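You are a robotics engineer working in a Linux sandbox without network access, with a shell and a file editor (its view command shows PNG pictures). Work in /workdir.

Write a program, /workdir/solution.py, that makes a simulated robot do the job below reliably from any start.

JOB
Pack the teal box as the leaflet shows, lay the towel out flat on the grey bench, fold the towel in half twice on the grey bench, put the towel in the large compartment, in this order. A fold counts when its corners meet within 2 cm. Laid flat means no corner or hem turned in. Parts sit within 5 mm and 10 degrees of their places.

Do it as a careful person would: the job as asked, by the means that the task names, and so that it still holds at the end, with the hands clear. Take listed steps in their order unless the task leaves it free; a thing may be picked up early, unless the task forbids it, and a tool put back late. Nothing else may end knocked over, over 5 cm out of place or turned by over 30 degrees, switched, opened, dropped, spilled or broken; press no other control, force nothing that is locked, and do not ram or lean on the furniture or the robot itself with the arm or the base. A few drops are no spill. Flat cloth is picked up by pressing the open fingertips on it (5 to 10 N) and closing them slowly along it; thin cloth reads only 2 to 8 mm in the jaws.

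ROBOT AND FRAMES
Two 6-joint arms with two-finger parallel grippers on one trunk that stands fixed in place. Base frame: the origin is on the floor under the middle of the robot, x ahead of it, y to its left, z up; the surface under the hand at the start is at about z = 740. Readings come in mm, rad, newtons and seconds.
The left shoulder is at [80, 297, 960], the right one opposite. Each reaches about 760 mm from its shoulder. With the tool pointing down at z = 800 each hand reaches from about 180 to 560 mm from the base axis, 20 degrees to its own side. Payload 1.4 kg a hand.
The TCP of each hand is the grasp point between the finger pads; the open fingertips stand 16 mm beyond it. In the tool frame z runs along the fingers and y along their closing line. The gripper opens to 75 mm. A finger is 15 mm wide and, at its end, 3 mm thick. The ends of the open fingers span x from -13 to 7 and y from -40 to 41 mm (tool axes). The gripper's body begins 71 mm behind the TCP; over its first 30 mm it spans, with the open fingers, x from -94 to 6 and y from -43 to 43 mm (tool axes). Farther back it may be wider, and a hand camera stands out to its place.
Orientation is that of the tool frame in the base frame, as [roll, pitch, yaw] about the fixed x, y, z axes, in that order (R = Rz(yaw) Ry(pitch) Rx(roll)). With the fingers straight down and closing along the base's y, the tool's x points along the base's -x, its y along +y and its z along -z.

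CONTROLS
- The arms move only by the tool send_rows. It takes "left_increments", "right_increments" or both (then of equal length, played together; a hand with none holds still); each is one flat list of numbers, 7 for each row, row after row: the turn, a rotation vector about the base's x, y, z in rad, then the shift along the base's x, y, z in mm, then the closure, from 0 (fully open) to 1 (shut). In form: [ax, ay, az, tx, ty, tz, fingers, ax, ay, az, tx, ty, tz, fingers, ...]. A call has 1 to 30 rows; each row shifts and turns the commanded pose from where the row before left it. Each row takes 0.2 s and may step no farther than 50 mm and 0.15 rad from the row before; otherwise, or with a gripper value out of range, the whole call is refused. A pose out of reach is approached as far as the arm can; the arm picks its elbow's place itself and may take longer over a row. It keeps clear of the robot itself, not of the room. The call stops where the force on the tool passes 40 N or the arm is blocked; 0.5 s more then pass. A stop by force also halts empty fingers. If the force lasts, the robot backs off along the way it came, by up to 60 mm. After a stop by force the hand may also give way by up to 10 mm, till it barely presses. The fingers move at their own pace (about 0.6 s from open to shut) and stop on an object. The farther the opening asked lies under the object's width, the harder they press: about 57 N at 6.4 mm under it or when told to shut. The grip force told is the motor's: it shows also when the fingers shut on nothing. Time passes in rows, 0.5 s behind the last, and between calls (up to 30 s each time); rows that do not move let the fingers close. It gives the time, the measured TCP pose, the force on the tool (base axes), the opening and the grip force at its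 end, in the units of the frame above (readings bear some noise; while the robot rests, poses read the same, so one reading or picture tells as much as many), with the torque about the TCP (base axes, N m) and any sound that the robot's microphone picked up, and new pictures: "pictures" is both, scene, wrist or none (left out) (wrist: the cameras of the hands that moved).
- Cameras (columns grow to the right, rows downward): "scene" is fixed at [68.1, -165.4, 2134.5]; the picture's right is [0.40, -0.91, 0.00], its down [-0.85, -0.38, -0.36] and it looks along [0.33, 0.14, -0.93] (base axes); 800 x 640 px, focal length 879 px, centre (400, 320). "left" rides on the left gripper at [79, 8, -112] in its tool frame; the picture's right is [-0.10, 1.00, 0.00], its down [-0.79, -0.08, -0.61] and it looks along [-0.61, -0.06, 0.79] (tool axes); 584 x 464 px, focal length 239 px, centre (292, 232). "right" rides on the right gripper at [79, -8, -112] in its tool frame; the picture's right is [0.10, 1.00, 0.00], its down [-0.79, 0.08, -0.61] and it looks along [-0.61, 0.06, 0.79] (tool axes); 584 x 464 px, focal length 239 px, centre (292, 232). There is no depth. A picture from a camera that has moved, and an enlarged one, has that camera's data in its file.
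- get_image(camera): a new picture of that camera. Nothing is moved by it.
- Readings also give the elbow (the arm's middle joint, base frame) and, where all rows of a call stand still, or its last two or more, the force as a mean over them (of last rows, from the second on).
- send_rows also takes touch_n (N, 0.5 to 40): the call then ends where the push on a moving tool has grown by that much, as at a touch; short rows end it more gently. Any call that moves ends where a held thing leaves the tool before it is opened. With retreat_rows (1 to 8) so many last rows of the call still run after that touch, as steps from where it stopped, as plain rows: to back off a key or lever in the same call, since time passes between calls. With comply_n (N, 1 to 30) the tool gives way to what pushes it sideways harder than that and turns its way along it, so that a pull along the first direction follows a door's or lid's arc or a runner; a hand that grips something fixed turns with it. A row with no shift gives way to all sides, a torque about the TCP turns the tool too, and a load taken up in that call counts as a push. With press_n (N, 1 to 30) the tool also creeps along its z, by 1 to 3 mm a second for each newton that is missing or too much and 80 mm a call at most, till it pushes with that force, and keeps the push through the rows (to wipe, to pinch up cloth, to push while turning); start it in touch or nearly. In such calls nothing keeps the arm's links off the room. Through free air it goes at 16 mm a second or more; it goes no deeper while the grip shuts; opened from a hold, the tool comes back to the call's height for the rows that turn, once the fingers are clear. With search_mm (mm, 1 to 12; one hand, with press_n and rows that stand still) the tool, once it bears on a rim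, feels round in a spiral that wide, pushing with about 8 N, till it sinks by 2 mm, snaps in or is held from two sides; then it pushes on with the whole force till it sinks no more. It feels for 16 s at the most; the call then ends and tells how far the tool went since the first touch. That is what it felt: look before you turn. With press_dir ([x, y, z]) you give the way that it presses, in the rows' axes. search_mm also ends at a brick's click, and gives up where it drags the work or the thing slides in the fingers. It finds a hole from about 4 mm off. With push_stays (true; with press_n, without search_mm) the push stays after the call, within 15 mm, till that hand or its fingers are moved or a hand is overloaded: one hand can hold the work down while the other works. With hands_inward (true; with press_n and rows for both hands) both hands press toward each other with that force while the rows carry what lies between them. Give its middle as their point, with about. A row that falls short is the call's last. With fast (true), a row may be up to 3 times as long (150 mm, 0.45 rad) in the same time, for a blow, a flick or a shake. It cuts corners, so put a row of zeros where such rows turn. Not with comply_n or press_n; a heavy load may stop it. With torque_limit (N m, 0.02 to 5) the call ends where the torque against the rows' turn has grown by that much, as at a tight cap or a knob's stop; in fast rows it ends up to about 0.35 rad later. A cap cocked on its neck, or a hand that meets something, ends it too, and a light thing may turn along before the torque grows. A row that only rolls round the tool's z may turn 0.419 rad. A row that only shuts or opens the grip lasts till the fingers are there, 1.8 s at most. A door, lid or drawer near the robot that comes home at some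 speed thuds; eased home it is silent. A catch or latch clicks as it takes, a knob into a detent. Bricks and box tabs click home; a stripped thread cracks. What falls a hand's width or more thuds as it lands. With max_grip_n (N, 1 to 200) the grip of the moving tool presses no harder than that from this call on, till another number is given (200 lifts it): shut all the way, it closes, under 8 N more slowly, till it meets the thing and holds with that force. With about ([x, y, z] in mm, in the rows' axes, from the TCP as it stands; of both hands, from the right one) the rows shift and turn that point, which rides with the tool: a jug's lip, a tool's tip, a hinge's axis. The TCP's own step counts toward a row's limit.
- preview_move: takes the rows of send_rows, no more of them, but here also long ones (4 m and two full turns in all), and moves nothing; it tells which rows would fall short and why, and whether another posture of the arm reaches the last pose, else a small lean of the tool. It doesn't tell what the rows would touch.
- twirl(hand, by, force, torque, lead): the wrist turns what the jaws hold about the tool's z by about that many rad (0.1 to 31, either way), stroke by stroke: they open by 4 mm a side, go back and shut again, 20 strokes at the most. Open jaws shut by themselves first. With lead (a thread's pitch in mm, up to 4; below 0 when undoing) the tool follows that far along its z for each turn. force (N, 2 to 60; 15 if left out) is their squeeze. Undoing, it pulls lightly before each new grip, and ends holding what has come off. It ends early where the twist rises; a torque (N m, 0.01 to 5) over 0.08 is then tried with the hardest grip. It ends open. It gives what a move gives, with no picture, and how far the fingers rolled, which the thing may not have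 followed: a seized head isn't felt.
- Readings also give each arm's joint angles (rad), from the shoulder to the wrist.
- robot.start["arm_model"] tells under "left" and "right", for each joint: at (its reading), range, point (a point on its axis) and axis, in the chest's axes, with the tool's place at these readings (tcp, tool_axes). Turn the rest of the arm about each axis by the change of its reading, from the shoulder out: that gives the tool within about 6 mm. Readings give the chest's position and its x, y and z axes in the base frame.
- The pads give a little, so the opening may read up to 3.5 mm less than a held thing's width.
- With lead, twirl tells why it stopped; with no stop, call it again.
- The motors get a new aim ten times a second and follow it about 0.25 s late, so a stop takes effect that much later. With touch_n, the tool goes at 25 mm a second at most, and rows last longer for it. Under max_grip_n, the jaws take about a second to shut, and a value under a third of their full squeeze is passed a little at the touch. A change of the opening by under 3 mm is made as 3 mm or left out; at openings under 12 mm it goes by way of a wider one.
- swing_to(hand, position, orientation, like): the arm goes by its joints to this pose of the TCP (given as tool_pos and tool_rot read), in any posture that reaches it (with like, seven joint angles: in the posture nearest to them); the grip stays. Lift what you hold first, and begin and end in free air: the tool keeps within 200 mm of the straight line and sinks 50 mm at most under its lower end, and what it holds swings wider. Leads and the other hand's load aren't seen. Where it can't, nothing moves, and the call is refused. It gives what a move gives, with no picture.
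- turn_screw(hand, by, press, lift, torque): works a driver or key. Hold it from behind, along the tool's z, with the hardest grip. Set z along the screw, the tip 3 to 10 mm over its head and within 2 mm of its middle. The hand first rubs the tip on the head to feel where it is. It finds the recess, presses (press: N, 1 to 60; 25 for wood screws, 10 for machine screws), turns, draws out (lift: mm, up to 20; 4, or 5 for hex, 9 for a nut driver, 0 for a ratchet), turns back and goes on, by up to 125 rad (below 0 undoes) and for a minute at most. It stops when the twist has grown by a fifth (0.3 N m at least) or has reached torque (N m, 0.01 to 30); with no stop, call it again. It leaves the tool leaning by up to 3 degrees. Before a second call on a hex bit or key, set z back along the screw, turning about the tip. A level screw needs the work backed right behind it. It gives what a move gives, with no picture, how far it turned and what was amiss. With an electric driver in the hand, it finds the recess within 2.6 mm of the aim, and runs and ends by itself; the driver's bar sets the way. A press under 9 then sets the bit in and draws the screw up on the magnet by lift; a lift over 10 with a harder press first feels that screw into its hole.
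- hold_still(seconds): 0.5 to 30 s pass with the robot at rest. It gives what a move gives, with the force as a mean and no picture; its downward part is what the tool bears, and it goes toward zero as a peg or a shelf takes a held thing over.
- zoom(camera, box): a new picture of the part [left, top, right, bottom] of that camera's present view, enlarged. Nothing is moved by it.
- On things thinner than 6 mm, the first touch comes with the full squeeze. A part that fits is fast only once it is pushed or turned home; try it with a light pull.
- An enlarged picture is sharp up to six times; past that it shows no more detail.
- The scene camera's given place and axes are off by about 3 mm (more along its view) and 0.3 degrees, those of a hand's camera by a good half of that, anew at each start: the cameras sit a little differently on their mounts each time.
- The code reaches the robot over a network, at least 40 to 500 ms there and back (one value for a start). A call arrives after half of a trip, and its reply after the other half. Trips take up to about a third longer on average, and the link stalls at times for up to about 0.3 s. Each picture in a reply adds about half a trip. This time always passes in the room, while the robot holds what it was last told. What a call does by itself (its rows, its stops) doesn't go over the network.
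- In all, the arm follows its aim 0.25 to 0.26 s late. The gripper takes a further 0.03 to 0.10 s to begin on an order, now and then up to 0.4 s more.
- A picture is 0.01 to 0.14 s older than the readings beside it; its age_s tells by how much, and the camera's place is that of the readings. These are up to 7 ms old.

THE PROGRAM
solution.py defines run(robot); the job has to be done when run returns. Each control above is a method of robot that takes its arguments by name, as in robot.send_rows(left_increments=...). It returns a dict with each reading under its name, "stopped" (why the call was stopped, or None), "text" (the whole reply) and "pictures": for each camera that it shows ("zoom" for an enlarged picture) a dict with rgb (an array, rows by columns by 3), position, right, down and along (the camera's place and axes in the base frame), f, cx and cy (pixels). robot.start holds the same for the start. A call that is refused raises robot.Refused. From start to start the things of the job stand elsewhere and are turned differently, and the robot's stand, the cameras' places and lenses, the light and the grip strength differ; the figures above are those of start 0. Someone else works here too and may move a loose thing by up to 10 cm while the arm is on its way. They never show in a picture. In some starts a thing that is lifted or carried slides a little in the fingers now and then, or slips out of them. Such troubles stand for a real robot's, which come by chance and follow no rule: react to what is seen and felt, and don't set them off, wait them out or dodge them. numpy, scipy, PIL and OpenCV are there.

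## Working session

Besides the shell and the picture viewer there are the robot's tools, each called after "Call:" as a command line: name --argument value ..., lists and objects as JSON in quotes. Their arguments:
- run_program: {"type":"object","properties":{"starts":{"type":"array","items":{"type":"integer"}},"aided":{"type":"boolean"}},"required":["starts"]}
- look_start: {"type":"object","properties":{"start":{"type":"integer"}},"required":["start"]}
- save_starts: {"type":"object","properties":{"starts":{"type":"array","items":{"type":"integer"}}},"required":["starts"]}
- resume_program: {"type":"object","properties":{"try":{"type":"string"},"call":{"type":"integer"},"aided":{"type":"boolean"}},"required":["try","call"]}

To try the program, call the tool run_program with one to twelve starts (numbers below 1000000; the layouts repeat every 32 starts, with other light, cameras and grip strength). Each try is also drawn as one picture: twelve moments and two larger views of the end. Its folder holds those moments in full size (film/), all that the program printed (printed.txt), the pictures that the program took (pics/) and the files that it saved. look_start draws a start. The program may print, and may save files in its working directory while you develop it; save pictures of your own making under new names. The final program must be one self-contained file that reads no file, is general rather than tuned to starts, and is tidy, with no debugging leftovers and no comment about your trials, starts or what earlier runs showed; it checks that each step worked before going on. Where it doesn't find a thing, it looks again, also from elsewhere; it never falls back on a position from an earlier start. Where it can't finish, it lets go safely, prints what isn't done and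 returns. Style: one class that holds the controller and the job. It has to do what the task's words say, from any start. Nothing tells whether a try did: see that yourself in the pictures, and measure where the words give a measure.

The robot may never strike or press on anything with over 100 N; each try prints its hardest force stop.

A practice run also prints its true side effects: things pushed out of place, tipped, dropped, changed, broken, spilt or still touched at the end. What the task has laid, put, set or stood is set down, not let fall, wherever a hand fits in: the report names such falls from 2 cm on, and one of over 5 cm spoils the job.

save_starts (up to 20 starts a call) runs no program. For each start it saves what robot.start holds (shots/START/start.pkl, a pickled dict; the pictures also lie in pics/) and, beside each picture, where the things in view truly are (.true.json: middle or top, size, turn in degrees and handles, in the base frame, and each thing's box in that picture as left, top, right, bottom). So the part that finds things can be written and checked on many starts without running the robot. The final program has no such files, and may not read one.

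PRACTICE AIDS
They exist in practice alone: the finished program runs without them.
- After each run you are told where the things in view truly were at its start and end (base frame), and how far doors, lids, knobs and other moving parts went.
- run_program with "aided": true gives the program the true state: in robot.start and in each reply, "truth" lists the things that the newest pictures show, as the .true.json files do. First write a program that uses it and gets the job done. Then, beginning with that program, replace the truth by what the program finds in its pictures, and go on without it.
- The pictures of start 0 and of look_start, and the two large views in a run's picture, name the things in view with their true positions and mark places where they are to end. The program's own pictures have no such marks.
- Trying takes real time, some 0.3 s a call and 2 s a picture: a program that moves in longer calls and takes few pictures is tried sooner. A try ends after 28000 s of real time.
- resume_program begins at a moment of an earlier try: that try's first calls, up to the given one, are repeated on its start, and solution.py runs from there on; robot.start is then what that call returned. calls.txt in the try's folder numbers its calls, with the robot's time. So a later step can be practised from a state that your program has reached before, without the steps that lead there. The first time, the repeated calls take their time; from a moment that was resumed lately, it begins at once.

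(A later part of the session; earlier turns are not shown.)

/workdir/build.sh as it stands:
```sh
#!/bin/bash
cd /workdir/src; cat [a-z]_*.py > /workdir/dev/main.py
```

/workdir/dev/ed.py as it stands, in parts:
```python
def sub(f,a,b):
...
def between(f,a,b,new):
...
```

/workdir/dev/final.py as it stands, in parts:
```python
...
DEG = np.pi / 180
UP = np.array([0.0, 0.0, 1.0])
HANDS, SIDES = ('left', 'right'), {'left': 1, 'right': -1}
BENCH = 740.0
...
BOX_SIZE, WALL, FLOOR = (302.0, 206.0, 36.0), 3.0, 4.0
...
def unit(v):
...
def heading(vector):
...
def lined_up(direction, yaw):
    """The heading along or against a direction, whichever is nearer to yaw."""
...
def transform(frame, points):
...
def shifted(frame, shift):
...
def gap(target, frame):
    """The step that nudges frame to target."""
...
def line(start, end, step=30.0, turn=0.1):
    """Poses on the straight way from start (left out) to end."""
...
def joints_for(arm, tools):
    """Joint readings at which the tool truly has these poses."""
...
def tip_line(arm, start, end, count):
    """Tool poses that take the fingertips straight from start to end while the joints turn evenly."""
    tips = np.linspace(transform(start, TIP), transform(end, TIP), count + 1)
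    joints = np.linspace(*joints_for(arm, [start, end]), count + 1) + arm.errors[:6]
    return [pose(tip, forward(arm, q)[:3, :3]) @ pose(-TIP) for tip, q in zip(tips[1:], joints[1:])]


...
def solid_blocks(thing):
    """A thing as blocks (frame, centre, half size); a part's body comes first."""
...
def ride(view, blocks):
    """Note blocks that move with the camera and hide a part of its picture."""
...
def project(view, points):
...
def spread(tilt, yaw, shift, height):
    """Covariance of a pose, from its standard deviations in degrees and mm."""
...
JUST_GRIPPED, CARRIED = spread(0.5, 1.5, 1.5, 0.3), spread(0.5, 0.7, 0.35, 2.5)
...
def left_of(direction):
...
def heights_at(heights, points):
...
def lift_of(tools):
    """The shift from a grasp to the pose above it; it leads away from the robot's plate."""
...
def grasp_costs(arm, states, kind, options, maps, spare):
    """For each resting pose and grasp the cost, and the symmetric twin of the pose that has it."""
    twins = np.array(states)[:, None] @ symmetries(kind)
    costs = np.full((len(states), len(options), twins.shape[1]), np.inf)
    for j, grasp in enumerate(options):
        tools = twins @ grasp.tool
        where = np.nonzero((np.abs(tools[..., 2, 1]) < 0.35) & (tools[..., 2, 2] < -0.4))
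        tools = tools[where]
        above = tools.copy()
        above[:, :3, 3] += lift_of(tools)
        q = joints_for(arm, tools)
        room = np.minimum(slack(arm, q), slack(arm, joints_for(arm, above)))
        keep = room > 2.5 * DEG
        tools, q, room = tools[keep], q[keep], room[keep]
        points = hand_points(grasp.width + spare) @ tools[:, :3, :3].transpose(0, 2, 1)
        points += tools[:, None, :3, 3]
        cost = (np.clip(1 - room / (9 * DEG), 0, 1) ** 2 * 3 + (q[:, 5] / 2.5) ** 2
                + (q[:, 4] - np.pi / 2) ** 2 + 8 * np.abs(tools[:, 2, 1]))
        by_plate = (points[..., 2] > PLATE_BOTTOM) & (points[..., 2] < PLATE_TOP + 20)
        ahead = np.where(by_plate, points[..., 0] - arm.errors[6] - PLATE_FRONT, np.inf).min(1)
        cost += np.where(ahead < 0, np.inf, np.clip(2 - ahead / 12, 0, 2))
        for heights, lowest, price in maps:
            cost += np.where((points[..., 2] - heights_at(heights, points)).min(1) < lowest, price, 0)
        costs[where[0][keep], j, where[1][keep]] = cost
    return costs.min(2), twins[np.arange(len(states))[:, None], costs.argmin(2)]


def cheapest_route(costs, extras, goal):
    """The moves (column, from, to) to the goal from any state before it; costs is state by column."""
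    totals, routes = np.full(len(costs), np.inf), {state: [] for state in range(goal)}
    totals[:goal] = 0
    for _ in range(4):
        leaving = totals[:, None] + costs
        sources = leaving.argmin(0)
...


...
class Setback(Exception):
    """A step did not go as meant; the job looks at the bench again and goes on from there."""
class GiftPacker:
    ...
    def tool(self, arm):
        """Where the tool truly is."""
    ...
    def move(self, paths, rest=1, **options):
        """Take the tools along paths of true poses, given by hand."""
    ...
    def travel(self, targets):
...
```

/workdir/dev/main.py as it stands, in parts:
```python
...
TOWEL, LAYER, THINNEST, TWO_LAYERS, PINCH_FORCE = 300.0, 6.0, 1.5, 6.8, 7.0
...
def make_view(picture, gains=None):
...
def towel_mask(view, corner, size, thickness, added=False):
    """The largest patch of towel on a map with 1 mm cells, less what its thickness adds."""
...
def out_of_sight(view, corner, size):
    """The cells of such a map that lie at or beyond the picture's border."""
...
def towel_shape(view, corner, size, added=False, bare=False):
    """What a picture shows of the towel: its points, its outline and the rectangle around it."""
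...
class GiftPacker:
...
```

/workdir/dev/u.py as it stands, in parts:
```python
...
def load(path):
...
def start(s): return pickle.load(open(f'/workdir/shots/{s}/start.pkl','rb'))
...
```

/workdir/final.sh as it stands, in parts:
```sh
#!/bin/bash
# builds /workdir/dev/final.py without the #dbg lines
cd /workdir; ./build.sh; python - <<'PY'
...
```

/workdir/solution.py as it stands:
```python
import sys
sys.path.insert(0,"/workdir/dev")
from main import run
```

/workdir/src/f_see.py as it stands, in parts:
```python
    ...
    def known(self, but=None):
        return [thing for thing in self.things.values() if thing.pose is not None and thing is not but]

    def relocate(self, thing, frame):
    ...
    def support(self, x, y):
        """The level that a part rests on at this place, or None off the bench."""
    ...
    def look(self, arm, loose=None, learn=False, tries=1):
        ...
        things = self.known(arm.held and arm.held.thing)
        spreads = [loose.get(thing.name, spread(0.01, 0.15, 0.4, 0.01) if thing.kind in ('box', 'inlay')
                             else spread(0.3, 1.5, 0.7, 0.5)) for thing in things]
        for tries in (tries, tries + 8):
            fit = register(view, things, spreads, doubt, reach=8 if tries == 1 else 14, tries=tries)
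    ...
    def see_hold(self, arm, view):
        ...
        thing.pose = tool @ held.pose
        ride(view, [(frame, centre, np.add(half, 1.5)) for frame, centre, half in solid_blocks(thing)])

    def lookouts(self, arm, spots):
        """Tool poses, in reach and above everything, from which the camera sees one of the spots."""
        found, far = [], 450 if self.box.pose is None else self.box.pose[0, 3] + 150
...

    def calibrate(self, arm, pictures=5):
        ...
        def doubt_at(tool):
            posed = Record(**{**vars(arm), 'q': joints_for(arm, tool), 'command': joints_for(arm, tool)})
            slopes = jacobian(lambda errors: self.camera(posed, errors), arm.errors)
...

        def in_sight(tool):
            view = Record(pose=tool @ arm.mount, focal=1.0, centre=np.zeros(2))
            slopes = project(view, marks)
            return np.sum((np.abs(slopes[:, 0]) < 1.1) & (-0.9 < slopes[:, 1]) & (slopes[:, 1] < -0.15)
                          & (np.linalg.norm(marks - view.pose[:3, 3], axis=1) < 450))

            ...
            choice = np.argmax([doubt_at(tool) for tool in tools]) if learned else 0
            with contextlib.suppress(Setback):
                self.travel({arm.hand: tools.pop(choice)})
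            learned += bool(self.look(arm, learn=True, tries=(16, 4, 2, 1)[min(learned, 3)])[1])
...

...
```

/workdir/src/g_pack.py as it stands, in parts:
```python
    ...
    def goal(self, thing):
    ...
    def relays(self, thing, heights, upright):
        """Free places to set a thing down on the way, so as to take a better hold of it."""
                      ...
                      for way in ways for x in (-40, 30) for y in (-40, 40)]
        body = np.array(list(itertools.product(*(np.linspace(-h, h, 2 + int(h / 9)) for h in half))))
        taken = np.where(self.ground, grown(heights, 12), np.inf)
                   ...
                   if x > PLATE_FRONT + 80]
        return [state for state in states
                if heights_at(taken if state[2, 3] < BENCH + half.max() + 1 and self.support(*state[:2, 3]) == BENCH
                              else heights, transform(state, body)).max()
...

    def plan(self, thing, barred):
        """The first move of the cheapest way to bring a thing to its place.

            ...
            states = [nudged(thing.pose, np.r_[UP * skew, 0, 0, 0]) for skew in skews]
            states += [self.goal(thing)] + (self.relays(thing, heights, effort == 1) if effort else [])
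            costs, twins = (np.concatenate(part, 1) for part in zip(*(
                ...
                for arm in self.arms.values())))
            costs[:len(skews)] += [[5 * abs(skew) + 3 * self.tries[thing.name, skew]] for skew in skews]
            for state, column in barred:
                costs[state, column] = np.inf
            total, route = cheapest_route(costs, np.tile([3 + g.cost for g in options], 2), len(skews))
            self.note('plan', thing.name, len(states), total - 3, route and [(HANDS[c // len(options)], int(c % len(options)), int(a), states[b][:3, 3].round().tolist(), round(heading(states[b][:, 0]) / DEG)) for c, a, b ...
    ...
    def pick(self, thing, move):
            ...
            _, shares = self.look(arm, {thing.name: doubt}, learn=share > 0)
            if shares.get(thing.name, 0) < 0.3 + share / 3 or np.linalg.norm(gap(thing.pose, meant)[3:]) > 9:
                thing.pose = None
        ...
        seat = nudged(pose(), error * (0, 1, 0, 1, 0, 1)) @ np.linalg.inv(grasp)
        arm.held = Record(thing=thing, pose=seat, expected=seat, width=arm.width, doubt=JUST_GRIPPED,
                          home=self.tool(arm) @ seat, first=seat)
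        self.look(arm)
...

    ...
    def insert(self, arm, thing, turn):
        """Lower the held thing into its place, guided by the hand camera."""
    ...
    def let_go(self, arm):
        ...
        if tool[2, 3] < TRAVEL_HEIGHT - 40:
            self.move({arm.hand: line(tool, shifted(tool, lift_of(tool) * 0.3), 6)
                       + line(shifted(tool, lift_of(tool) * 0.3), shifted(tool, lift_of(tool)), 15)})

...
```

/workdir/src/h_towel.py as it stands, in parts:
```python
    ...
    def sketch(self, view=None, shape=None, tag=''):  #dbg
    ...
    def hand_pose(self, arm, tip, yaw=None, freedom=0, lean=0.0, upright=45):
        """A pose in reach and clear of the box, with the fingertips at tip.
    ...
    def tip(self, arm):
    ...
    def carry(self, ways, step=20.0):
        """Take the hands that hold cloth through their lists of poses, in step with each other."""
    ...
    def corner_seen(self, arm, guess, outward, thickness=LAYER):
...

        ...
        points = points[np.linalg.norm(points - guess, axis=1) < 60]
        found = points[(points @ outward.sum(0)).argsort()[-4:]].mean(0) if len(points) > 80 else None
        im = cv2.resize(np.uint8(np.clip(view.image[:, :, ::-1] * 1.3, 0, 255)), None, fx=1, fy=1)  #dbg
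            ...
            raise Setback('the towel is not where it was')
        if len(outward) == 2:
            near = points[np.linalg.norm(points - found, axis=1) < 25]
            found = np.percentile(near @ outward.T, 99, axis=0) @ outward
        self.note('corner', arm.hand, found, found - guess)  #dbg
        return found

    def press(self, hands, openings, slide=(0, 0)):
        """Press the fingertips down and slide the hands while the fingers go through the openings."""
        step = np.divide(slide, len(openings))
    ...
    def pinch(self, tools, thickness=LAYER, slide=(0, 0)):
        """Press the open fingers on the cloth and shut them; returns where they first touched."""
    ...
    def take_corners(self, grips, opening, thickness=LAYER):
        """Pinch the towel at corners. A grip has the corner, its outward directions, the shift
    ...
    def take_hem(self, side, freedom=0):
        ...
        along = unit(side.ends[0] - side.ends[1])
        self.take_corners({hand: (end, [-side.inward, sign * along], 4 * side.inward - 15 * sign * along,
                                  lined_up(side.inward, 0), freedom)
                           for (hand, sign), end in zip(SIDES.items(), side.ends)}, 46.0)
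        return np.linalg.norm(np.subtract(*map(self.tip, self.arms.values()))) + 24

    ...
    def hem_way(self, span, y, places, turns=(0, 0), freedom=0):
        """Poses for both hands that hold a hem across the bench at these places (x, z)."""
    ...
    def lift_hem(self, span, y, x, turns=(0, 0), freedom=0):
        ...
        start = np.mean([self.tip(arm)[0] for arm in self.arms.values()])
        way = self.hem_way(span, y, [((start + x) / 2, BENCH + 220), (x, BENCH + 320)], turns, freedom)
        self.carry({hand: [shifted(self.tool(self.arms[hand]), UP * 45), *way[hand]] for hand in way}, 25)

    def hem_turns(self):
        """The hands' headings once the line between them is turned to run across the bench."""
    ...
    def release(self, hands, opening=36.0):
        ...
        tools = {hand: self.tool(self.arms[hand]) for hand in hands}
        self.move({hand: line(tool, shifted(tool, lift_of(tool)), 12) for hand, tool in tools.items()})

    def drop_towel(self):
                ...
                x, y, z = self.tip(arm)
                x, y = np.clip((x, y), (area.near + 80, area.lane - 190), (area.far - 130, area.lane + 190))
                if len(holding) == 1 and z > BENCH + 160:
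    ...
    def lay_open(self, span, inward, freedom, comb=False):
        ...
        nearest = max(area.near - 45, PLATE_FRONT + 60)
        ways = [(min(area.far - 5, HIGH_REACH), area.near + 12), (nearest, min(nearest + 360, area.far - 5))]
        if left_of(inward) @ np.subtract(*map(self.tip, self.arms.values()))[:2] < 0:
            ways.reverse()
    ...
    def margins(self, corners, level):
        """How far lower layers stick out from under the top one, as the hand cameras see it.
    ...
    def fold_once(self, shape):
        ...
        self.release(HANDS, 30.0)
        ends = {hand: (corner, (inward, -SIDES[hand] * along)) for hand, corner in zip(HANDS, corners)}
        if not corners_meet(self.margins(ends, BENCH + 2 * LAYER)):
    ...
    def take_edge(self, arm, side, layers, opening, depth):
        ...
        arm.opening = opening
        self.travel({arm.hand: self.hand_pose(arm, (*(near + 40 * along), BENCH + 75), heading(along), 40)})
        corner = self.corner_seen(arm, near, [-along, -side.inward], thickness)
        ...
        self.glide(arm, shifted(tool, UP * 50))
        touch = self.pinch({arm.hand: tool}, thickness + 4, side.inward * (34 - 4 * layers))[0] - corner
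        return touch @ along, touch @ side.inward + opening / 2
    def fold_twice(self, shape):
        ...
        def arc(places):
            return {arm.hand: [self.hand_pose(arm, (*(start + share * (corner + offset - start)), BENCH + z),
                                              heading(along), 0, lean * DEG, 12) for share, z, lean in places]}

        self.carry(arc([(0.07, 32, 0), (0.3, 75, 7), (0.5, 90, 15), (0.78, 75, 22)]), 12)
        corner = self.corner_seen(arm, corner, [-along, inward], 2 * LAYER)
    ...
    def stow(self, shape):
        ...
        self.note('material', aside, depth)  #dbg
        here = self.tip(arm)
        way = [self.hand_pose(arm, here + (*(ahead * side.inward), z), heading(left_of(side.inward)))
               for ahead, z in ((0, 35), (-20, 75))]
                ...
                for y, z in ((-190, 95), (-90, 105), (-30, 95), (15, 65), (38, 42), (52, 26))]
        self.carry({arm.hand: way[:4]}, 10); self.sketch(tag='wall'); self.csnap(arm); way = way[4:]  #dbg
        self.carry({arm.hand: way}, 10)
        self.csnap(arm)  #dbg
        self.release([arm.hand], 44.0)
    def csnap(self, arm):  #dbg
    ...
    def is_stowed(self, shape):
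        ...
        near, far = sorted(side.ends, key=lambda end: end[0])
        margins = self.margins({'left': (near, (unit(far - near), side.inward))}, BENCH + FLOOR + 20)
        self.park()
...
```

```bash
cd /workdir && cat > /tmp/e.py <<'EOF'
import sys; sys.path.insert(0,'/workdir/dev')
from ed import *
sub('b_geom.py','"""Tool poses that take the fingertips straight from start to end while the joints turn evenly."""','"""Tool poses that take the fingertips along a straight line while the joints turn evenly."""')
sub('d_plan.py',"            cost += np.where((points[..., 2] - heights_at(heights, points)).min(1) < lowest, price, 0)","            clearance = (points[..., 2] - heights_at(heights, points)).min(1)\n            cost += np.where(clearance < lowest, price, 0)")
sub('d_plan.py','"""The moves (column, from, to) to the goal from any state before it; costs is state by column."""','"""The moves (column, from, to) to the goal from an earlier state, by costs[state, column]."""')
f='f_see.py'
sub(f,"        return [thing for thing in self.things.values() if thing.pose is not None and thing is not but]","        return [thing for thing in self.things.values()\n                if thing.pose is not None and thing is not but]")
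between(f,"        spreads = [loose.get(thing.name, spread(0.01","        for tries in (tries, tries + 8):","""        flat, small = spread(0.01, 0.15, 0.4, 0.01), spread(0.3, 1.5, 0.7, 0.5)
        spreads = [loose.get(thing.name, flat if thing.kind in ('box', 'inlay') else small)
                   for thing in things]
""")
sub(f,"        ride(view, [(frame, centre, np.add(half, 1.5)) for frame, centre, half in solid_blocks(thing)])","        ride(view, [(frame, centre, np.add(half, 1.5))\n                    for frame, centre, half in solid_blocks(thing)])")
sub(f,'"""Tool poses, in reach and above everything, from which the camera sees one of the spots."""','"""Tool poses, in reach and above everything, from which the camera sees a spot."""')
sub(f,"            posed = Record(**{**vars(arm), 'q': joints_for(arm, tool), 'command': joints_for(arm, tool)})","            q = joints_for(arm, tool)\n            posed = Record(**{**vars(arm), 'q': q, 'command': q})")
sub(f,"""            slopes = project(view, marks)
            return np.sum((np.abs(slopes[:, 0]) < 1.1) & (-0.9 < slopes[:, 1]) & (slopes[:, 1] < -0.15)""","""            right, down = project(view, marks).T
            return np.sum((np.abs(right) < 1.1) & (-0.9 < down) & (down < -0.15)""")
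f='g_pack.py'
sub(f,"        body = np.array(list(itertools.product(*(np.linspace(-h, h, 2 + int(h / 9)) for h in half))))","        grid = [np.linspace(-h, h, 2 + int(h / 9)) for h in half]\n        body = np.array(list(itertools.product(*grid)))")
between(f,"        return [state for state in states\n","    def plan(self",'''
        def is_free(state):
            points = transform(state, body)
            on_bench = state[2, 3] < BENCH + half.max() + 1 and self.support(*state[:2, 3]) == BENCH
            return heights_at(taken if on_bench else heights, points).max() <= points[:, 2].min() + 1

        return list(filter(is_free, states))

'''.replace("return heights_at(taken if on_bench else heights, points).max() <= points[:, 2].min() + 1","below = heights_at(taken if on_bench else heights, points)\n            return below.max() <= points[:, 2].min() + 1"))
sub(f,"            states += [self.goal(thing)] + (self.relays(thing, heights, effort == 1) if effort else [])","            states.append(self.goal(thing))\n            states += self.relays(thing, heights, effort == 1) if effort else []")
sub(f,"            costs[:len(skews)] += [[5 * abs(skew) + 3 * self.tries[thing.name, skew]] for skew in skews]","            costs[:len(skews)] += [[5 * abs(skew) + 3 * self.tries[thing.name, skew]]\n                                   for skew in skews]")
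sub(f,"            total, route = cheapest_route(costs, np.tile([3 + g.cost for g in options], 2), len(skews))","            extras = np.tile([3 + option.cost for option in options], 2)\n            total, route = cheapest_route(costs, extras, len(skews))")
sub(f,"            if shares.get(thing.name, 0) < 0.3 + share / 3 or np.linalg.norm(gap(thing.pose, meant)[3:]) > 9:","            moved = np.linalg.norm(gap(thing.pose, meant)[3:])\n            if shares.get(thing.name, 0) < 0.3 + share / 3 or moved > 9:")
sub(f,"""width=arm.width, doubt=JUST_GRIPPED,
                          home=""","""width=arm.width,
                          doubt=JUST_GRIPPED, home=""")
sub(f,"""            self.move({arm.hand: line(tool, shifted(tool, lift_of(tool) * 0.3), 6)
                       + line(shifted(tool, lift_of(tool) * 0.3), shifted(tool, lift_of(tool)), 15)})""","""            clear, above = (shifted(tool, lift_of(tool) * share) for share in (0.3, 1))
            self.move({arm.hand: line(tool, clear, 6) + line(clear, above, 15)})""")
f='h_towel.py'
between(f,"        found = points[(points @ outward.sum(0))","        if len(outward) == 2:\n","""        if len(points) <= 80:
            raise Setback('the towel is not where it was')
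        found = points[(points @ outward.sum(0)).argsort()[-4:]].mean(0)
""")
sub(f,"        if len(outward) == 2:\n","        if len(outward) == 2:\n            if np.linalg.norm(found - guess) > 50:\n                raise Setback('the towel is not where it was')\n")
sub(f,'"""Press the fingertips down and slide the hands while the fingers go through the openings."""','"""Press the fingertips down and slide the hands while the fingers take the openings."""')
between(f,"        self.take_corners({hand: (end, [-side.inward","        return np.linalg.norm(np.subtract(*map(self.tip","""        grips = {hand: (end, [-side.inward, sign * along], 4 * side.inward - 15 * sign * along,
                        lined_up(side.inward, 0), freedom)
                 for (hand, sign), end in zip(SIDES.items(), side.ends)}
        self.take_corners(grips, 46.0)
""")
between(f,"        way = self.hem_way(span, y, [((start + x)","    def hem_turns","""        places = [((start + x) / 2, BENCH + 220), (x, BENCH + 320)]
        ways = self.hem_way(span, y, places, turns, freedom)
        self.carry({hand: [shifted(self.tool(self.arms[hand]), UP * 45), *way]
                    for hand, way in ways.items()}, 25)

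""")
sub(f,"        self.move({hand: line(tool, shifted(tool, lift_of(tool)), 12) for hand, tool in tools.items()})","        self.move({hand: line(tool, shifted(tool, lift_of(tool)), 12)\n                   for hand, tool in tools.items()})")
sub(f,"                x, y = np.clip((x, y), (area.near + 80, area.lane - 190), (area.far - 130, area.lane + 190))","                x = np.clip(x, area.near + 80, area.far - 130)\n                y = np.clip(y, area.lane - 190, area.lane + 190)")
sub(f,"""        with contextlib.suppress(Setback):
            self.release([hand for hand, arm in self.arms.items() if arm.opening == 0] or HANDS, 50.0)""","""        shut = [hand for hand, arm in self.arms.items() if arm.opening == 0]
        with contextlib.suppress(Setback):
            self.release(shut or HANDS, 50.0)""")
sub(f,"area.near + 12), (nearest, min(nearest + 360","area.near + 12),\n                (nearest, min(nearest + 360")
sub(f,"        ends = {hand: (corner, (inward, -SIDES[hand] * along)) for hand, corner in zip(HANDS, corners)}","        ends = {hand: (corner, (inward, -sign * along))\n                for (hand, sign), corner in zip(SIDES.items(), corners)}")
sub(f,"        self.travel({arm.hand: self.hand_pose(arm, (*(near + 40 * along), BENCH + 75), heading(along), 40)})","        lookout = self.hand_pose(arm, (*(near + 40 * along), BENCH + 75), heading(along), 40)\n        self.travel({arm.hand: lookout})")
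sub(f,"        touch = self.pinch({arm.hand: tool}, thickness + 4, side.inward * (34 - 4 * layers))[0] - corner","        slide = side.inward * (34 - 4 * layers)\n        touch = self.pinch({arm.hand: tool}, thickness + 4, slide)[0] - corner")
between(f,"            return {arm.hand: [self.hand_pose(arm, (*(start + share","        self.carry(arc([(0.07","""            way = corner + offset - start
            return {arm.hand: [self.hand_pose(arm, (*(start + share * way), BENCH + z),
                                              heading(along), 0, lean * DEG, 12)
                               for share, z, lean in places]}

""")
sub(f,"""        here = self.tip(arm)
        way = [self.hand_pose(arm, here + (*(ahead * side.inward), z), heading(left_of(side.inward)))""","""        here, yaw = self.tip(arm), heading(left_of(side.inward))
        way = [self.hand_pose(arm, here + (*(ahead * side.inward), z), yaw)""")
sub(f,"        margins = self.margins({'left': (near, (unit(far - near), side.inward))}, BENCH + FLOOR + 20)","        axes = (unit(far - near), side.inward)\n        margins = self.margins({'left': (near, axes)}, BENCH + FLOOR + 20)")
sub(f,"        self.carry({arm.hand: way[:4]}, 10); self.sketch(tag='wall'); self.csnap(arm); way = way[4:]  #dbg\n        self.carry({arm.hand: way}, 10)\n","        self.carry({arm.hand: way[:4]}, 10)\n        self.carry({arm.hand: way[4:]}, 10)\n")
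EOF
python /tmp/e.py; ./final.sh; grep -n "#dbg" src/*.py | grep -v "self.note\|def \|csnap\|sketch\|overlay" | grep -v "^src/f_see.py:1[78][0-9]\|^src/h_towel.py:[345][0-9]:" | cut -c1-130; sed -n '/^class GiftPacker/,/def route/p' dev/final.py | sed -n '28,165p'
```

```text
unused ['_', '__init__']
undefined ['Record', 'collections', 'contextlib', 'cv2', 'itertools', 'np', 'reason', 'setback']
self.? set()
2127 lines; long: []
src/a_head.py:14:P = {}  #dbg
src/e_ctl.py:29:        self.truth = None  #dbg
src/e_ctl.py:212:        with open('log.txt', 'a') as f:  #dbg
src/e_ctl.py:213:            print(f"{self.reply['t']:.0f}", *[np.round(w, 2) if isinstance(w, (np.ndarray, float, np.floating)) o
src/f_see.py:14:            self.truth = reply.get('truth')  #dbg
src/f_see.py:131:        self.truth = reply.get('truth')  #dbg
src/h_towel.py:448:        cv2.imwrite(f"ov/{self.reply['t']:06.1f}{arm.hand[0]}z.jpg", cv2.convertScaleAbs(self.robot.get_image(c
src/z_run.py:4:    np.set_printoptions(precision=1, suppress=True, linewidth=200)  #dbg
src/z_run.py:5:    try: GiftPacker(robot).work()  #dbg
src/z_run.py:6:    except Exception as e: import traceback; print(repr(e), traceback.format_exc()[-700:])  #dbg
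src/z_run.py:7:    return  #dbg
        for hand, arm in self.arms.items():
            roll, pitch, yaw = reply[hand + '_tool_rot']
            turn = rotation(UP * yaw) @ rotation((0, pitch, 0)) @ rotation((roll, 0, 0))
            arm.q = inverse(arm, pose(reply[hand + '_tool_pos'], turn))
            arm.width = reply[hand + '_width']

    @staticmethod
    def modelled_tool(arm, errors):
        q = arm.q + errors[:6] - give(arm.command - arm.q)
        return shifted(forward(arm, q), errors[6:9])

    def tool(self, arm):
        """Where the tool truly is."""
        return self.modelled_tool(arm, arm.errors) @ arm.residual

    def anchor(self, arm):
        """Make the commanded pose known again, by commanding the pose that is read."""
        arm.command = arm.q
        with contextlib.suppress(self.robot.Refused):
            self.read(self.robot.swing_to(
                hand=arm.hand, position=self.reply[arm.hand + '_tool_pos'],
                orientation=self.reply[arm.hand + '_tool_rot'],
                like=self.reply[arm.hand + '_joint angles']))

    @staticmethod
    def commands(arm, path):
        """Joint commands that run ahead of a path of true poses by what friction holds back."""
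        q, commands = arm.q, []
        lead = np.clip(arm.command - q, -arm.lag - DEG, arm.lag + DEG)
        for wanted in joints_for(arm, np.array(path) @ np.linalg.inv(arm.residual)):
            step = wanted + give(lead) - q
            moving = np.abs(step) > STEADY
            loaded = lead * np.sign(step) > 0.5 * arm.lag
            far = np.minimum(np.abs(step) / (3 * DEG), 1)
            fresh = np.sign(step) * arm.lag * (0.85 + 0.15 * far)
            lead = lead + moving * np.where(loaded, far, 1) * (fresh - lead)
            q = np.where(moving, wanted + give(lead), q)
            commands.append(within_limits(arm, q + lead))
        return commands

    def rows(self, commands, rest=0):
        """The increments for each hand that play these joint commands together."""
        count = max(len(steps) for steps in commands.values())
        rows = {hand: [] for hand in commands}
        for i in range(count + rest):
            pairs = {}
            for hand, steps in commands.items():
                arm = self.arms[hand]
                steps = [arm.command, *steps]
                pairs[hand] = [forward(arm, steps[min(k, len(steps) - 1)]) for k in (i, i + 1)]
            ways = {hand: gap(after, before) for hand, (before, after) in pairs.items()}
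            parts = 1 + int(max(max(np.linalg.norm(way[:3]) / 0.148, np.linalg.norm(way[3:]) / 49.5)
                                for way in ways.values()))
            for hand, way in ways.items():
                rows[hand] += [[*way / parts, 1 - self.arms[hand].opening / OPEN]] * parts
        return {hand: np.array(listed) for hand, listed in rows.items()}

    def play(self, commands, rest, options):
        """Send the joint commands; returns whether all of them were played."""
        rows = self.rows(commands, rest)
        for first in range(0, max(len(listed) for listed in rows.values()), 30):
            self.read(self.robot.send_rows(
                **{hand + '_increments': listed[first:first + 30].ravel().tolist()
                   for hand, listed in rows.items()}, **options))
            stopped = self.reply['stopped']
            if stopped or any('reach' in key for key in self.reply):
                for hand in commands:
                    self.anchor(self.arms[hand])
                if stopped:
                    raise Setback(f'the arm was stopped: {stopped}')
                return False
        return True

    def drive(self, commands, rest=0, **options):
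        """Play joint commands; where the arm falls a little short of one, go on with the next."""
        before = {hand: self.arms[hand].q for hand in commands}
        for _ in range(5):
            if self.play(commands, rest, options):
                break
            away = {hand: [np.linalg.norm(forward(self.arms[hand], q)[:3, 3]
                                          - forward(self.arms[hand], self.arms[hand].q)[:3, 3])
                           for q in steps] for hand, steps in commands.items()}
            if all(distances[-1] < 15 for distances in away.values()):
                return
            commands = {hand: steps[min(np.argmin(away[hand]) + 2, len(steps) - 1):]
                        for hand, steps in commands.items()}
        else:
            raise Setback('the arm does not reach that far')
        for hand, steps in commands.items():
            arm = self.arms[hand]
            last = steps[-1] - (steps[-3] if len(steps) > 2 else before[hand])
            arm.command = steps[-1]
            lead = (arm.command - arm.q) * np.sign(last)
            sound = (np.abs(last) > DEG) & (np.abs(arm.q - before[hand]) > 3 * DEG) & (rest > 0)
            arm.lag += 0.15 * sound * np.clip(lead - arm.lag, -0.4 * DEG, 0.4 * DEG)

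    def move(self, paths, rest=1, **options):
        """Take the tools along paths of true poses, given by hand."""
        self.drive({hand: self.commands(self.arms[hand], path) for hand, path in paths.items()},
                   rest, **options)

    def set_fingers(self, openings, rest=0, **options):
        for hand, opening in openings.items():
            self.arms[hand].opening = float(np.clip(opening, 0, OPEN))
        self.drive({hand: [self.arms[hand].command] for hand in openings}, rest, **options)

    def glide(self, arm, target, step=12.0):
        self.move({arm.hand: line(self.tool(arm), target, step)})

    def approach(self, arm, target, tolerance, point=(0, 0, 0), back=12 * UP, tries=4):
        """Come down until a point that rides with the tool is right over its place.

        Friction makes the tool miss alike each time, so it comes again, aiming off by that much.
        Returns this offset.
        """
        offset = np.zeros(3)
        for attempt in range(tries):
            if attempt:
                self.move({arm.hand: line(self.tool(arm), shifted(target, offset + back), 8)}, 0)
            self.glide(arm, shifted(target, offset), 6)
            error = transform(target, point) - transform(self.tool(arm), point)
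            offset = offset + 0.6 * error
            if np.linalg.norm(error * (1, 1, 0.4)) < tolerance:
                break
        return offset

    def route(self, arm, target, start=None):
```

```bash
cd /workdir && cat > /tmp/t.py <<'EOF'
import sys,glob,pickle,json; sys.path.insert(0,'/workdir/dev')
import main
from final import *
s=GiftPacker.__new__(GiftPacker); vars(s).update(pickle.load(open('/workdir/runs/065_start62/st_1900.pkl','rb')))
for x in (270,330,490):
  for y in (-250,-150,0,150,250):
    arm=s.arms[HANDS[int(y<0)]]
    try: t=s.hand_pose(arm,(x,y,BENCH+190),0,20,upright=10); c=t@arm.mount; print((x,y),'tilt',round(np.degrees(np.arccos(-t[2,2]))),'cam',c[:3,3].round(),end=' | ')
    except Setback as e: print((x,y),e,end=' | ')
  print()
st=pickle.load(open('/workdir/shots/24/start.pkl','rb')); v=make_view(st['pictures']['scene'])
corner,size=np.array([200.,-330.]),(520,950)
o=out_of_sight(v,corner,size); m=towel_mask(v,corner,size,LAYER); print(o.dtype,o.mean(),m.sum(),(m&o).sum())
sh=towel_shape(v,corner,size,o&m,False); print(sh.size,sh.share); sh=towel_shape(v,corner,size); print(sh.size)
sh=towel_shape(v,corner,size,False,np.zeros(size,bool)); print(sh.size)
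EOF
python /tmp/t.py; sed -n '/def corner_seen/,/def press/p;/def seek/,/def advance/p' dev/final.py; sed -n '/^def run/,$p' dev/final.py
```

```text
(270, -250) tilt 0 cam [ 192. -257. 1058.] | (270, -150) tilt 0 cam [ 192. -157. 1058.] | (270, 0) tilt 0 cam [ 191.    9. 1059.] | (270, 150) tilt 0 cam [ 191.  159. 1059.] | (270, 250) tilt 0 cam [ 191.  259. 1059.] | 
(330, -250) tilt 0 cam [ 252. -257. 1058.] | (330, -150) tilt 0 cam [ 252. -157. 1058.] | (330, 0) tilt 0 cam [ 251.    9. 1059.] | (330, 150) tilt 0 cam [ 251.  159. 1059.] | (330, 250) tilt 0 cam [ 251.  259. 1059.] | 
(490, -250) tilt 10 cam [ 391. -257. 1042.] | (490, -150) tilt 15 cam [ 381. -157. 1033.] | (490, 0) tilt 25 cam [ 367.   30. 1014.] | (490, 150) tilt 10 cam [ 390.  159. 1043.] | (490, 250) tilt 5 cam [ 400.  259. 1052.] | 
bool 0.06540688259109312 9445 0
[108.53306683 142.31408609] 0.09788888888888889
[108.53306683 142.31408609]
[108.53306683 142.31408609]
    def seek(self, thing):
        """Look for a thing that is lost; from elsewhere if it twice was not where it seemed."""
        first = max(self.tries[thing.name] - 1, 0)
        if first:
            thing.pose = None
        if thing.pose is None and not self.look_around(lambda view: self.find(view, thing), first):
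            raise Setback(f'the {thing.name} is not in sight')

    def advance(self, thing):
    def corner_seen(self, arm, guess, outward, thickness=LAYER):
        """Where the hand camera sees the corner near guess that sticks out in these directions.

        One direction gives the very tip; two give the point where the two edges meet.
        """
        outward, corner = np.array(outward), np.round(guess) - 60
        view = self.hand_view(arm, arm.gains)
        points = np.argwhere(towel_mask(view, corner, (121, 121), thickness)) + corner
        points = points[np.linalg.norm(points - guess, axis=1) < 60]
        if len(points) <= 80:
            raise Setback('the towel is not where it was')
        found = points[(points @ outward.sum(0)).argsort()[-4:]].mean(0)
        if len(outward) == 2:
            if np.linalg.norm(found - guess) > 50:
                raise Setback('the towel is not where it was')
            near = points[np.linalg.norm(points - found, axis=1) < 25]
            found = np.percentile(near @ outward.T, 99, axis=0) @ outward
        return found

    def press(self, hands, openings, slide=(0, 0)):
def run(robot):
    GiftPacker(robot).work()
```

```bash
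cd /workdir && ./final.sh && cp dev/final.py solution.py && mkdir -p /tmp/src_066 && cp src/*.py solution.py /tmp/src_066/ && python -c "import solution" && grep -c "" solution.py && grep -n "truth\|dbg\|pickle\|open(" solution.py
```

```text
unused ['_', '__init__']
undefined ['Record', 'collections', 'contextlib', 'cv2', 'itertools', 'np', 'reason', 'setback']
self.? set()
2127 lines; long: []
2126
1895:    def lay_open(self, span, inward, freedom, comb=False):
1922:        self.lay_open(span, side.inward, 20, comb=True)
1935:                self.lay_open(self.take_hem(side, 20), side.inward, 20, comb=shape.share < 0.8)
1938:                self.lay_open(264, side.inward, 180, comb=shape.share < 0.8)
```

Call:
run_program --starts '[42,62,93,95,92,72,66,67,69,71,80,90]'

```text
start 42: the program ran to its end; ended at 4622 s after 1771 calls; force stops 0; side effects: none; picture: runs/066_start42/film.png
truly, at the start (base frame, mm): foam inlay middle [608.0, 109.0, 750.0], turned -85.0 degrees; orange lotion bottle middle [286.0, 119.0, 772.0], turned 96.0 degrees; blue lotion bottle middle [499.0, 126.0, 772.0], turned 149.0 degrees; green lotion bottle middle [507.0, 190.0, 772.0], turned -75.0 degrees; red lotion bottle middle [379.0, 154.0, 772.0], turned 104.0 degrees; purple wrapped soap middle [397.0, 223.0, 762.0], turned 15.0 degrees; pink wrapped soap middle [454.0, 223.0, 762.0], turned -89.0 degrees; cream wrapped soap middle [283.0, 234.0, 762.0], turned -105.0 degrees; towel middle [439.0, -82.0, 763.0], its own corners [[418.0, -6.0, 746.0], [476.0, -68.0, 742.0], [474.0, -2.0, 743.0], [334.0, -174.0, 743.0]], 24% lying open; grey bench top [595.0, -230.0, 740.0], turned -90.0 degrees; large compartment top [392.0, 380.0, 744.0],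 turned -90.0 degrees; teal box middle [440.0, 380.0, 758.0], turned -90.0 degrees; pink sample box middle [445.0, 605.0, 748.0], turned 0.0 degrees; white mailer right inner wall middle [310.0, 621.0, 741.0], turned to 0.0 degrees (shut 90.0, open 0.0)
truly, at the end (base frame, mm): foam inlay middle [539.0, 376.0, 754.0], turned -90.0 degrees; orange lotion bottle middle [560.0, 445.0, 776.0], turned 154.0 degrees; blue lotion bottle middle [562.0, 399.0, 776.0], turned -180.0 degrees; green lotion bottle middle [559.0, 352.0, 776.0], turned -59.0 degrees; red lotion bottle middle [560.0, 306.0, 776.0], turned 90.0 degrees; purple wrapped soap middle [518.0, 438.0, 766.0], turned 89.0 degrees; pink wrapped soap middle [517.0, 376.0, 766.0], turned -90.0 degrees; cream wrapped soap middle [516.0, 312.0, 766.0], turned 91.0 degrees; towel middle [389.0, 380.0, 756.0], its own corners [[333.0, 298.0, 764.0], [324.0, 312.0, 763.0], [314.0, 312.0, 747.0], [317.0, 307.0, 753.0]], 27% lying open; grey bench top [595.0, -230.0, 740.0], turned -90.0 degrees; large compartment top [391.0, 378.0, 744.0], turned -90.0 degrees; pink sample box middle [445.0, 605.0, 748.0], turned 0.0 degrees; yellow t-shirt middle [497.0, -440.0, 762.0], its own corners (two of the hem, then the upper outer ends) [[447.0, -463.0, 743.0], [501.0, -434.0, 742.0], [530.0, -502.0, 741.0], [453.0, -325.0, 741.0]], the middle of its top edge [543.0, -405.0, 742.0], 22% lying open; teal box middle [439.0, 378.0, 758.0], turned -90.0 degrees; folded yellow t-shirt middle [440.0, -845.0, 771.0], turned -89.0 degrees
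truly, parts that move: white mailer right inner wall turns from 90 (shut) to 0 (open) degrees: 0 at the start, 0 to 0 on the way, 0 at the end; white mailer right back ear turns from 90 (shut) to 0 (open) degrees: 0 at the start, 0 to 0 on the way, 0 at the end; white mailer right lid wing turns from 90 (shut) to 0 (open) degrees: 0 at the start, 0 to 0 on the way, 0 at the end; white mailer right wall top turns from 90 (shut) to 0 (open) degrees: 0 at the start, 0 to 0 on the way, 0 at the end; white mailer right outer wall turns from 90 (shut) to 0 (open) degrees: -0 at the start, -0 to -0 on the way, -0 at the end; white mailer right front ear turns from 90 (shut) to 0 (open) degrees: -0 at the start, -0 to -0 on the way, -0 at the end; white mailer front wall turns from 90 (shut) to 0 (open) degrees: 0 at the start, 0 to 0 on the way, 0 at the end; white mailer back wall turns from 90 (shut) to 0 (open) degrees: -0 at the start, -0 to -0 on the way, -0 at the end
the purple is not where it was
the purple is not where it was
the towel is not where it was
the towel is not where it was
the towel is not where it was
the towel is not where it was
the towel is not where it was
the towel is not where it was
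the towel is not where it was
the towel is not where it was
the towel is not where it was
the towel is not where it was
the towel is not where it was
the towel is not where it was
the towel is not where it was
the fingers caught two layers
the towel is not where it was
the towel is not where it was
the towel is not where it was
the towel is not where it was
the arm was stopped: stopped in row 22 (left hand): the held thing left the tool; the commanded pose is now the measured one
the towel is not where it was
the towel is not where it was
the towel is not where it was
the fingers caught two layers
the corners of the second fold do not meet
the towel is not where it was
the towel is not where it was
the towel is not where it was
the towel is not where it was
the towel is not where it was
Done: the box is packed and the folded towel lies in it.

start 62: the program ran to its end; ended at 3585 s after 1331 calls; force stops 0; side effects: none; picture: runs/066_start62/film.png
truly, at the start (base frame, mm): foam inlay middle [498.0, 170.0, 750.0], turned -88.0 degrees; orange lotion bottle middle [176.0, 182.0, 772.0], turned -73.0 degrees; blue lotion bottle middle [398.0, 187.0, 772.0], turned -164.0 degrees; green lotion bottle middle [369.0, 237.0, 772.0], turned 70.0 degrees; red lotion bottle middle [312.0, 273.0, 772.0], turned -176.0 degrees; purple wrapped soap middle [304.0, 175.0, 762.0], turned -91.0 degrees; pink wrapped soap middle [237.0, 261.0, 762.0], turned 90.0 degrees; cream wrapped soap middle [174.0, 242.0, 762.0], turned -158.0 degrees; towel middle [290.0, -27.0, 762.0], its own corners [[270.0, 46.0, 762.0], [332.0, -18.0, 742.0], [307.0, 50.0, 743.0], [195.0, -127.0, 743.0]], 24% lying open; grey bench top [495.0, -180.0, 740.0], turned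 -90.0 degrees; large compartment top [292.0, 430.0, 744.0], turned -90.0 degrees; yellow t-shirt middle [397.0, -390.0, 762.0], its own corners (two of the hem, then the upper outer ends) [[346.0, -413.0, 743.0], [401.0, -384.0, 742.0], [429.0, -452.0, 741.0], [353.0, -275.0, 741.0]], the middle of its top edge [442.0, -355.0, 742.0], 22% lying open; teal box middle [340.0, 430.0, 758.0], turned -90.0 degrees; gift box leaflet middle [682.0, 336.0, 873.0], turned -97.0 degrees; pink sample box middle [345.0, 655.0, 748.0], turned 0.0 degrees; white mailer right inner wall middle [210.0, 671.0, 741.0], turned to 0.0 degrees (shut 90.0, open 0.0)
truly, at the end (base frame, mm): foam inlay middle [440.0, 427.0, 754.0], turned -90.0 degrees; orange lotion bottle middle [460.0, 498.0, 776.0], turned 61.0 degrees; blue lotion bottle middle [460.0, 450.0, 776.0], turned -136.0 degrees; green lotion bottle middle [462.0, 404.0, 776.0], turned 130.0 degrees; red lotion bottle middle [463.0, 357.0, 776.0], turned -160.0 degrees; purple wrapped soap middle [417.0, 491.0, 766.0], turned -90.0 degrees; pink wrapped soap middle [418.0, 429.0, 766.0], turned 90.0 degrees; cream wrapped soap middle [417.0, 364.0, 766.0], turned 91.0 degrees; towel middle [284.0, 429.0, 756.0], its own corners [[206.0, 378.0, 766.0], [211.0, 357.0, 760.0], [214.0, 359.0, 752.0], [211.0, 361.0, 747.0]], 27% lying open; grey bench top [495.0, -180.0, 740.0], turned -90.0 degrees; large compartment top [291.0, 428.0, 744.0], turned -90.0 degrees; white mailer right inner wall middle [210.0, 671.0, 741.0], turned to 0.0 degrees (shut 90.0, open 0.0); white mailer right wall top middle [210.0, 705.0, 741.0], turned to 0.0 degrees (shut 90.0, open 0.0); white mailer right outer wall middle [210.0, 740.0,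 741.0], turned to -0.0 degrees (shut 90.0, open 0.0); pink sample box middle [345.0, 655.0, 748.0], turned 0.0 degrees; white mailer right back ear middle [297.0, 750.0, 741.0], turned to 0.0 degrees (shut 90.0, open 0.0)
truly, parts that move: white mailer right inner wall turns from 90 (shut) to 0 (open) degrees: 0 at the start, 0 to 0 on the way, 0 at the end; white mailer right wall top turns from 90 (shut) to 0 (open) degrees: 0 at the start, 0 to 0 on the way, 0 at the end; white mailer right outer wall turns from 90 (shut) to 0 (open) degrees: -0 at the start, -0 to -0 on the way, -0 at the end; white mailer right front ear turns from 90 (shut) to 0 (open) degrees: -0 at the start, -0 to -0 on the way, -0 at the end; white mailer right back ear turns from 90 (shut) to 0 (open) degrees: 0 at the start, 0 to 0 on the way, 0 at the end; white mailer right lid wing turns from 90 (shut) to 0 (open) degrees: 0 at the start, 0 to 0 on the way, 0 at the end
the fingers caught two layers
the fingers caught two layers
the arm does not reach that far
the fingers caught two layers
the fingers caught two layers
the corners of the second fold do not meet
the arm does not reach that far
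the arm does not reach that far
Done: the box is packed and the folded towel lies in it.

start 93: the program ran to its end; ended at 1200 s after 545 calls; force stops 0; side effects: none; picture: runs/066_start93/film.png
truly, at the start (base frame, mm): foam inlay middle [537.0, 42.0, 750.0], turned -86.0 degrees; orange lotion bottle middle [327.0, 77.0, 772.0], turned 47.0 degrees; blue lotion bottle middle [213.0, 29.0, 772.0], turned -161.0 degrees; green lotion bottle middle [332.0, 21.0, 772.0], turned -110.0 degrees; red lotion bottle middle [269.0, 45.0, 772.0], turned -12.0 degrees; purple wrapped soap middle [402.0, 122.0, 762.0], turned -60.0 degrees; pink wrapped soap middle [245.0, 127.0, 762.0], turned 139.0 degrees; cream wrapped soap middle [442.0, 47.0, 762.0], turned -38.0 degrees; towel middle [430.0, -171.0, 763.0], its own corners [[405.0, -102.0, 748.0], [463.0, -161.0, 743.0], [442.0, -96.0, 743.0], [332.0, -263.0, 743.0]], 23% lying open; grey bench top [545.0, -330.0, 740.0], turned -90.0 degrees; large compartment top [342.0, 280.0, 744.0], turned -90.0 degrees; teal box middle [390.0, 280.0, 758.0], turned -90.0 degrees; yellow t-shirt middle [447.0, -540.0, 762.0], its own corners (two of the hem, then the upper outer ends) [[396.0, -563.0, 743.0], [451.0, -534.0, 742.0], [479.0, -602.0, 741.0], [403.0, -425.0, 741.0]], the middle of its top edge [492.0, -505.0, 742.0], 22% lying open; gift box leaflet middle [715.0, 8.0, 873.0], turned -86.0 degrees
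truly, at the end (base frame, mm): foam inlay middle [490.0, 278.0, 754.0], turned -90.0 degrees; orange lotion bottle middle [512.0, 350.0, 776.0], turned 136.0 degrees; blue lotion bottle middle [510.0, 303.0, 776.0], turned -149.0 degrees; green lotion bottle middle [511.0, 255.0, 776.0], turned -64.0 degrees; red lotion bottle middle [511.0, 207.0, 776.0], turned 48.0 degrees; purple wrapped soap middle [467.0, 339.0, 766.0], turned -90.0 degrees; pink wrapped soap middle [467.0, 277.0, 766.0], turned 90.0 degrees; cream wrapped soap middle [467.0, 215.0, 766.0], turned -90.0 degrees; towel middle [339.0, 281.0, 757.0], its own corners [[261.0, 221.0, 747.0], [267.0, 220.0, 767.0], [270.0, 208.0, 765.0], [265.0, 214.0, 751.0]], 26% lying open; grey bench top [545.0, -330.0, 740.0], turned -90.0 degrees; large compartment top [341.0, 278.0, 744.0], turned -90.0 degrees; pink sample box middle [395.0, 505.0, 748.0], turned 0.0 degrees; yellow t-shirt middle [447.0, -540.0, 762.0], its own corners (two of the hem, then the upper outer ends) [[396.0, -563.0, 743.0], [451.0, -534.0, 742.0], [479.0, -602.0, 741.0], [403.0, -425.0, 741.0]], the middle of its top edge [492.0, -505.0, 742.0], 22% lying open
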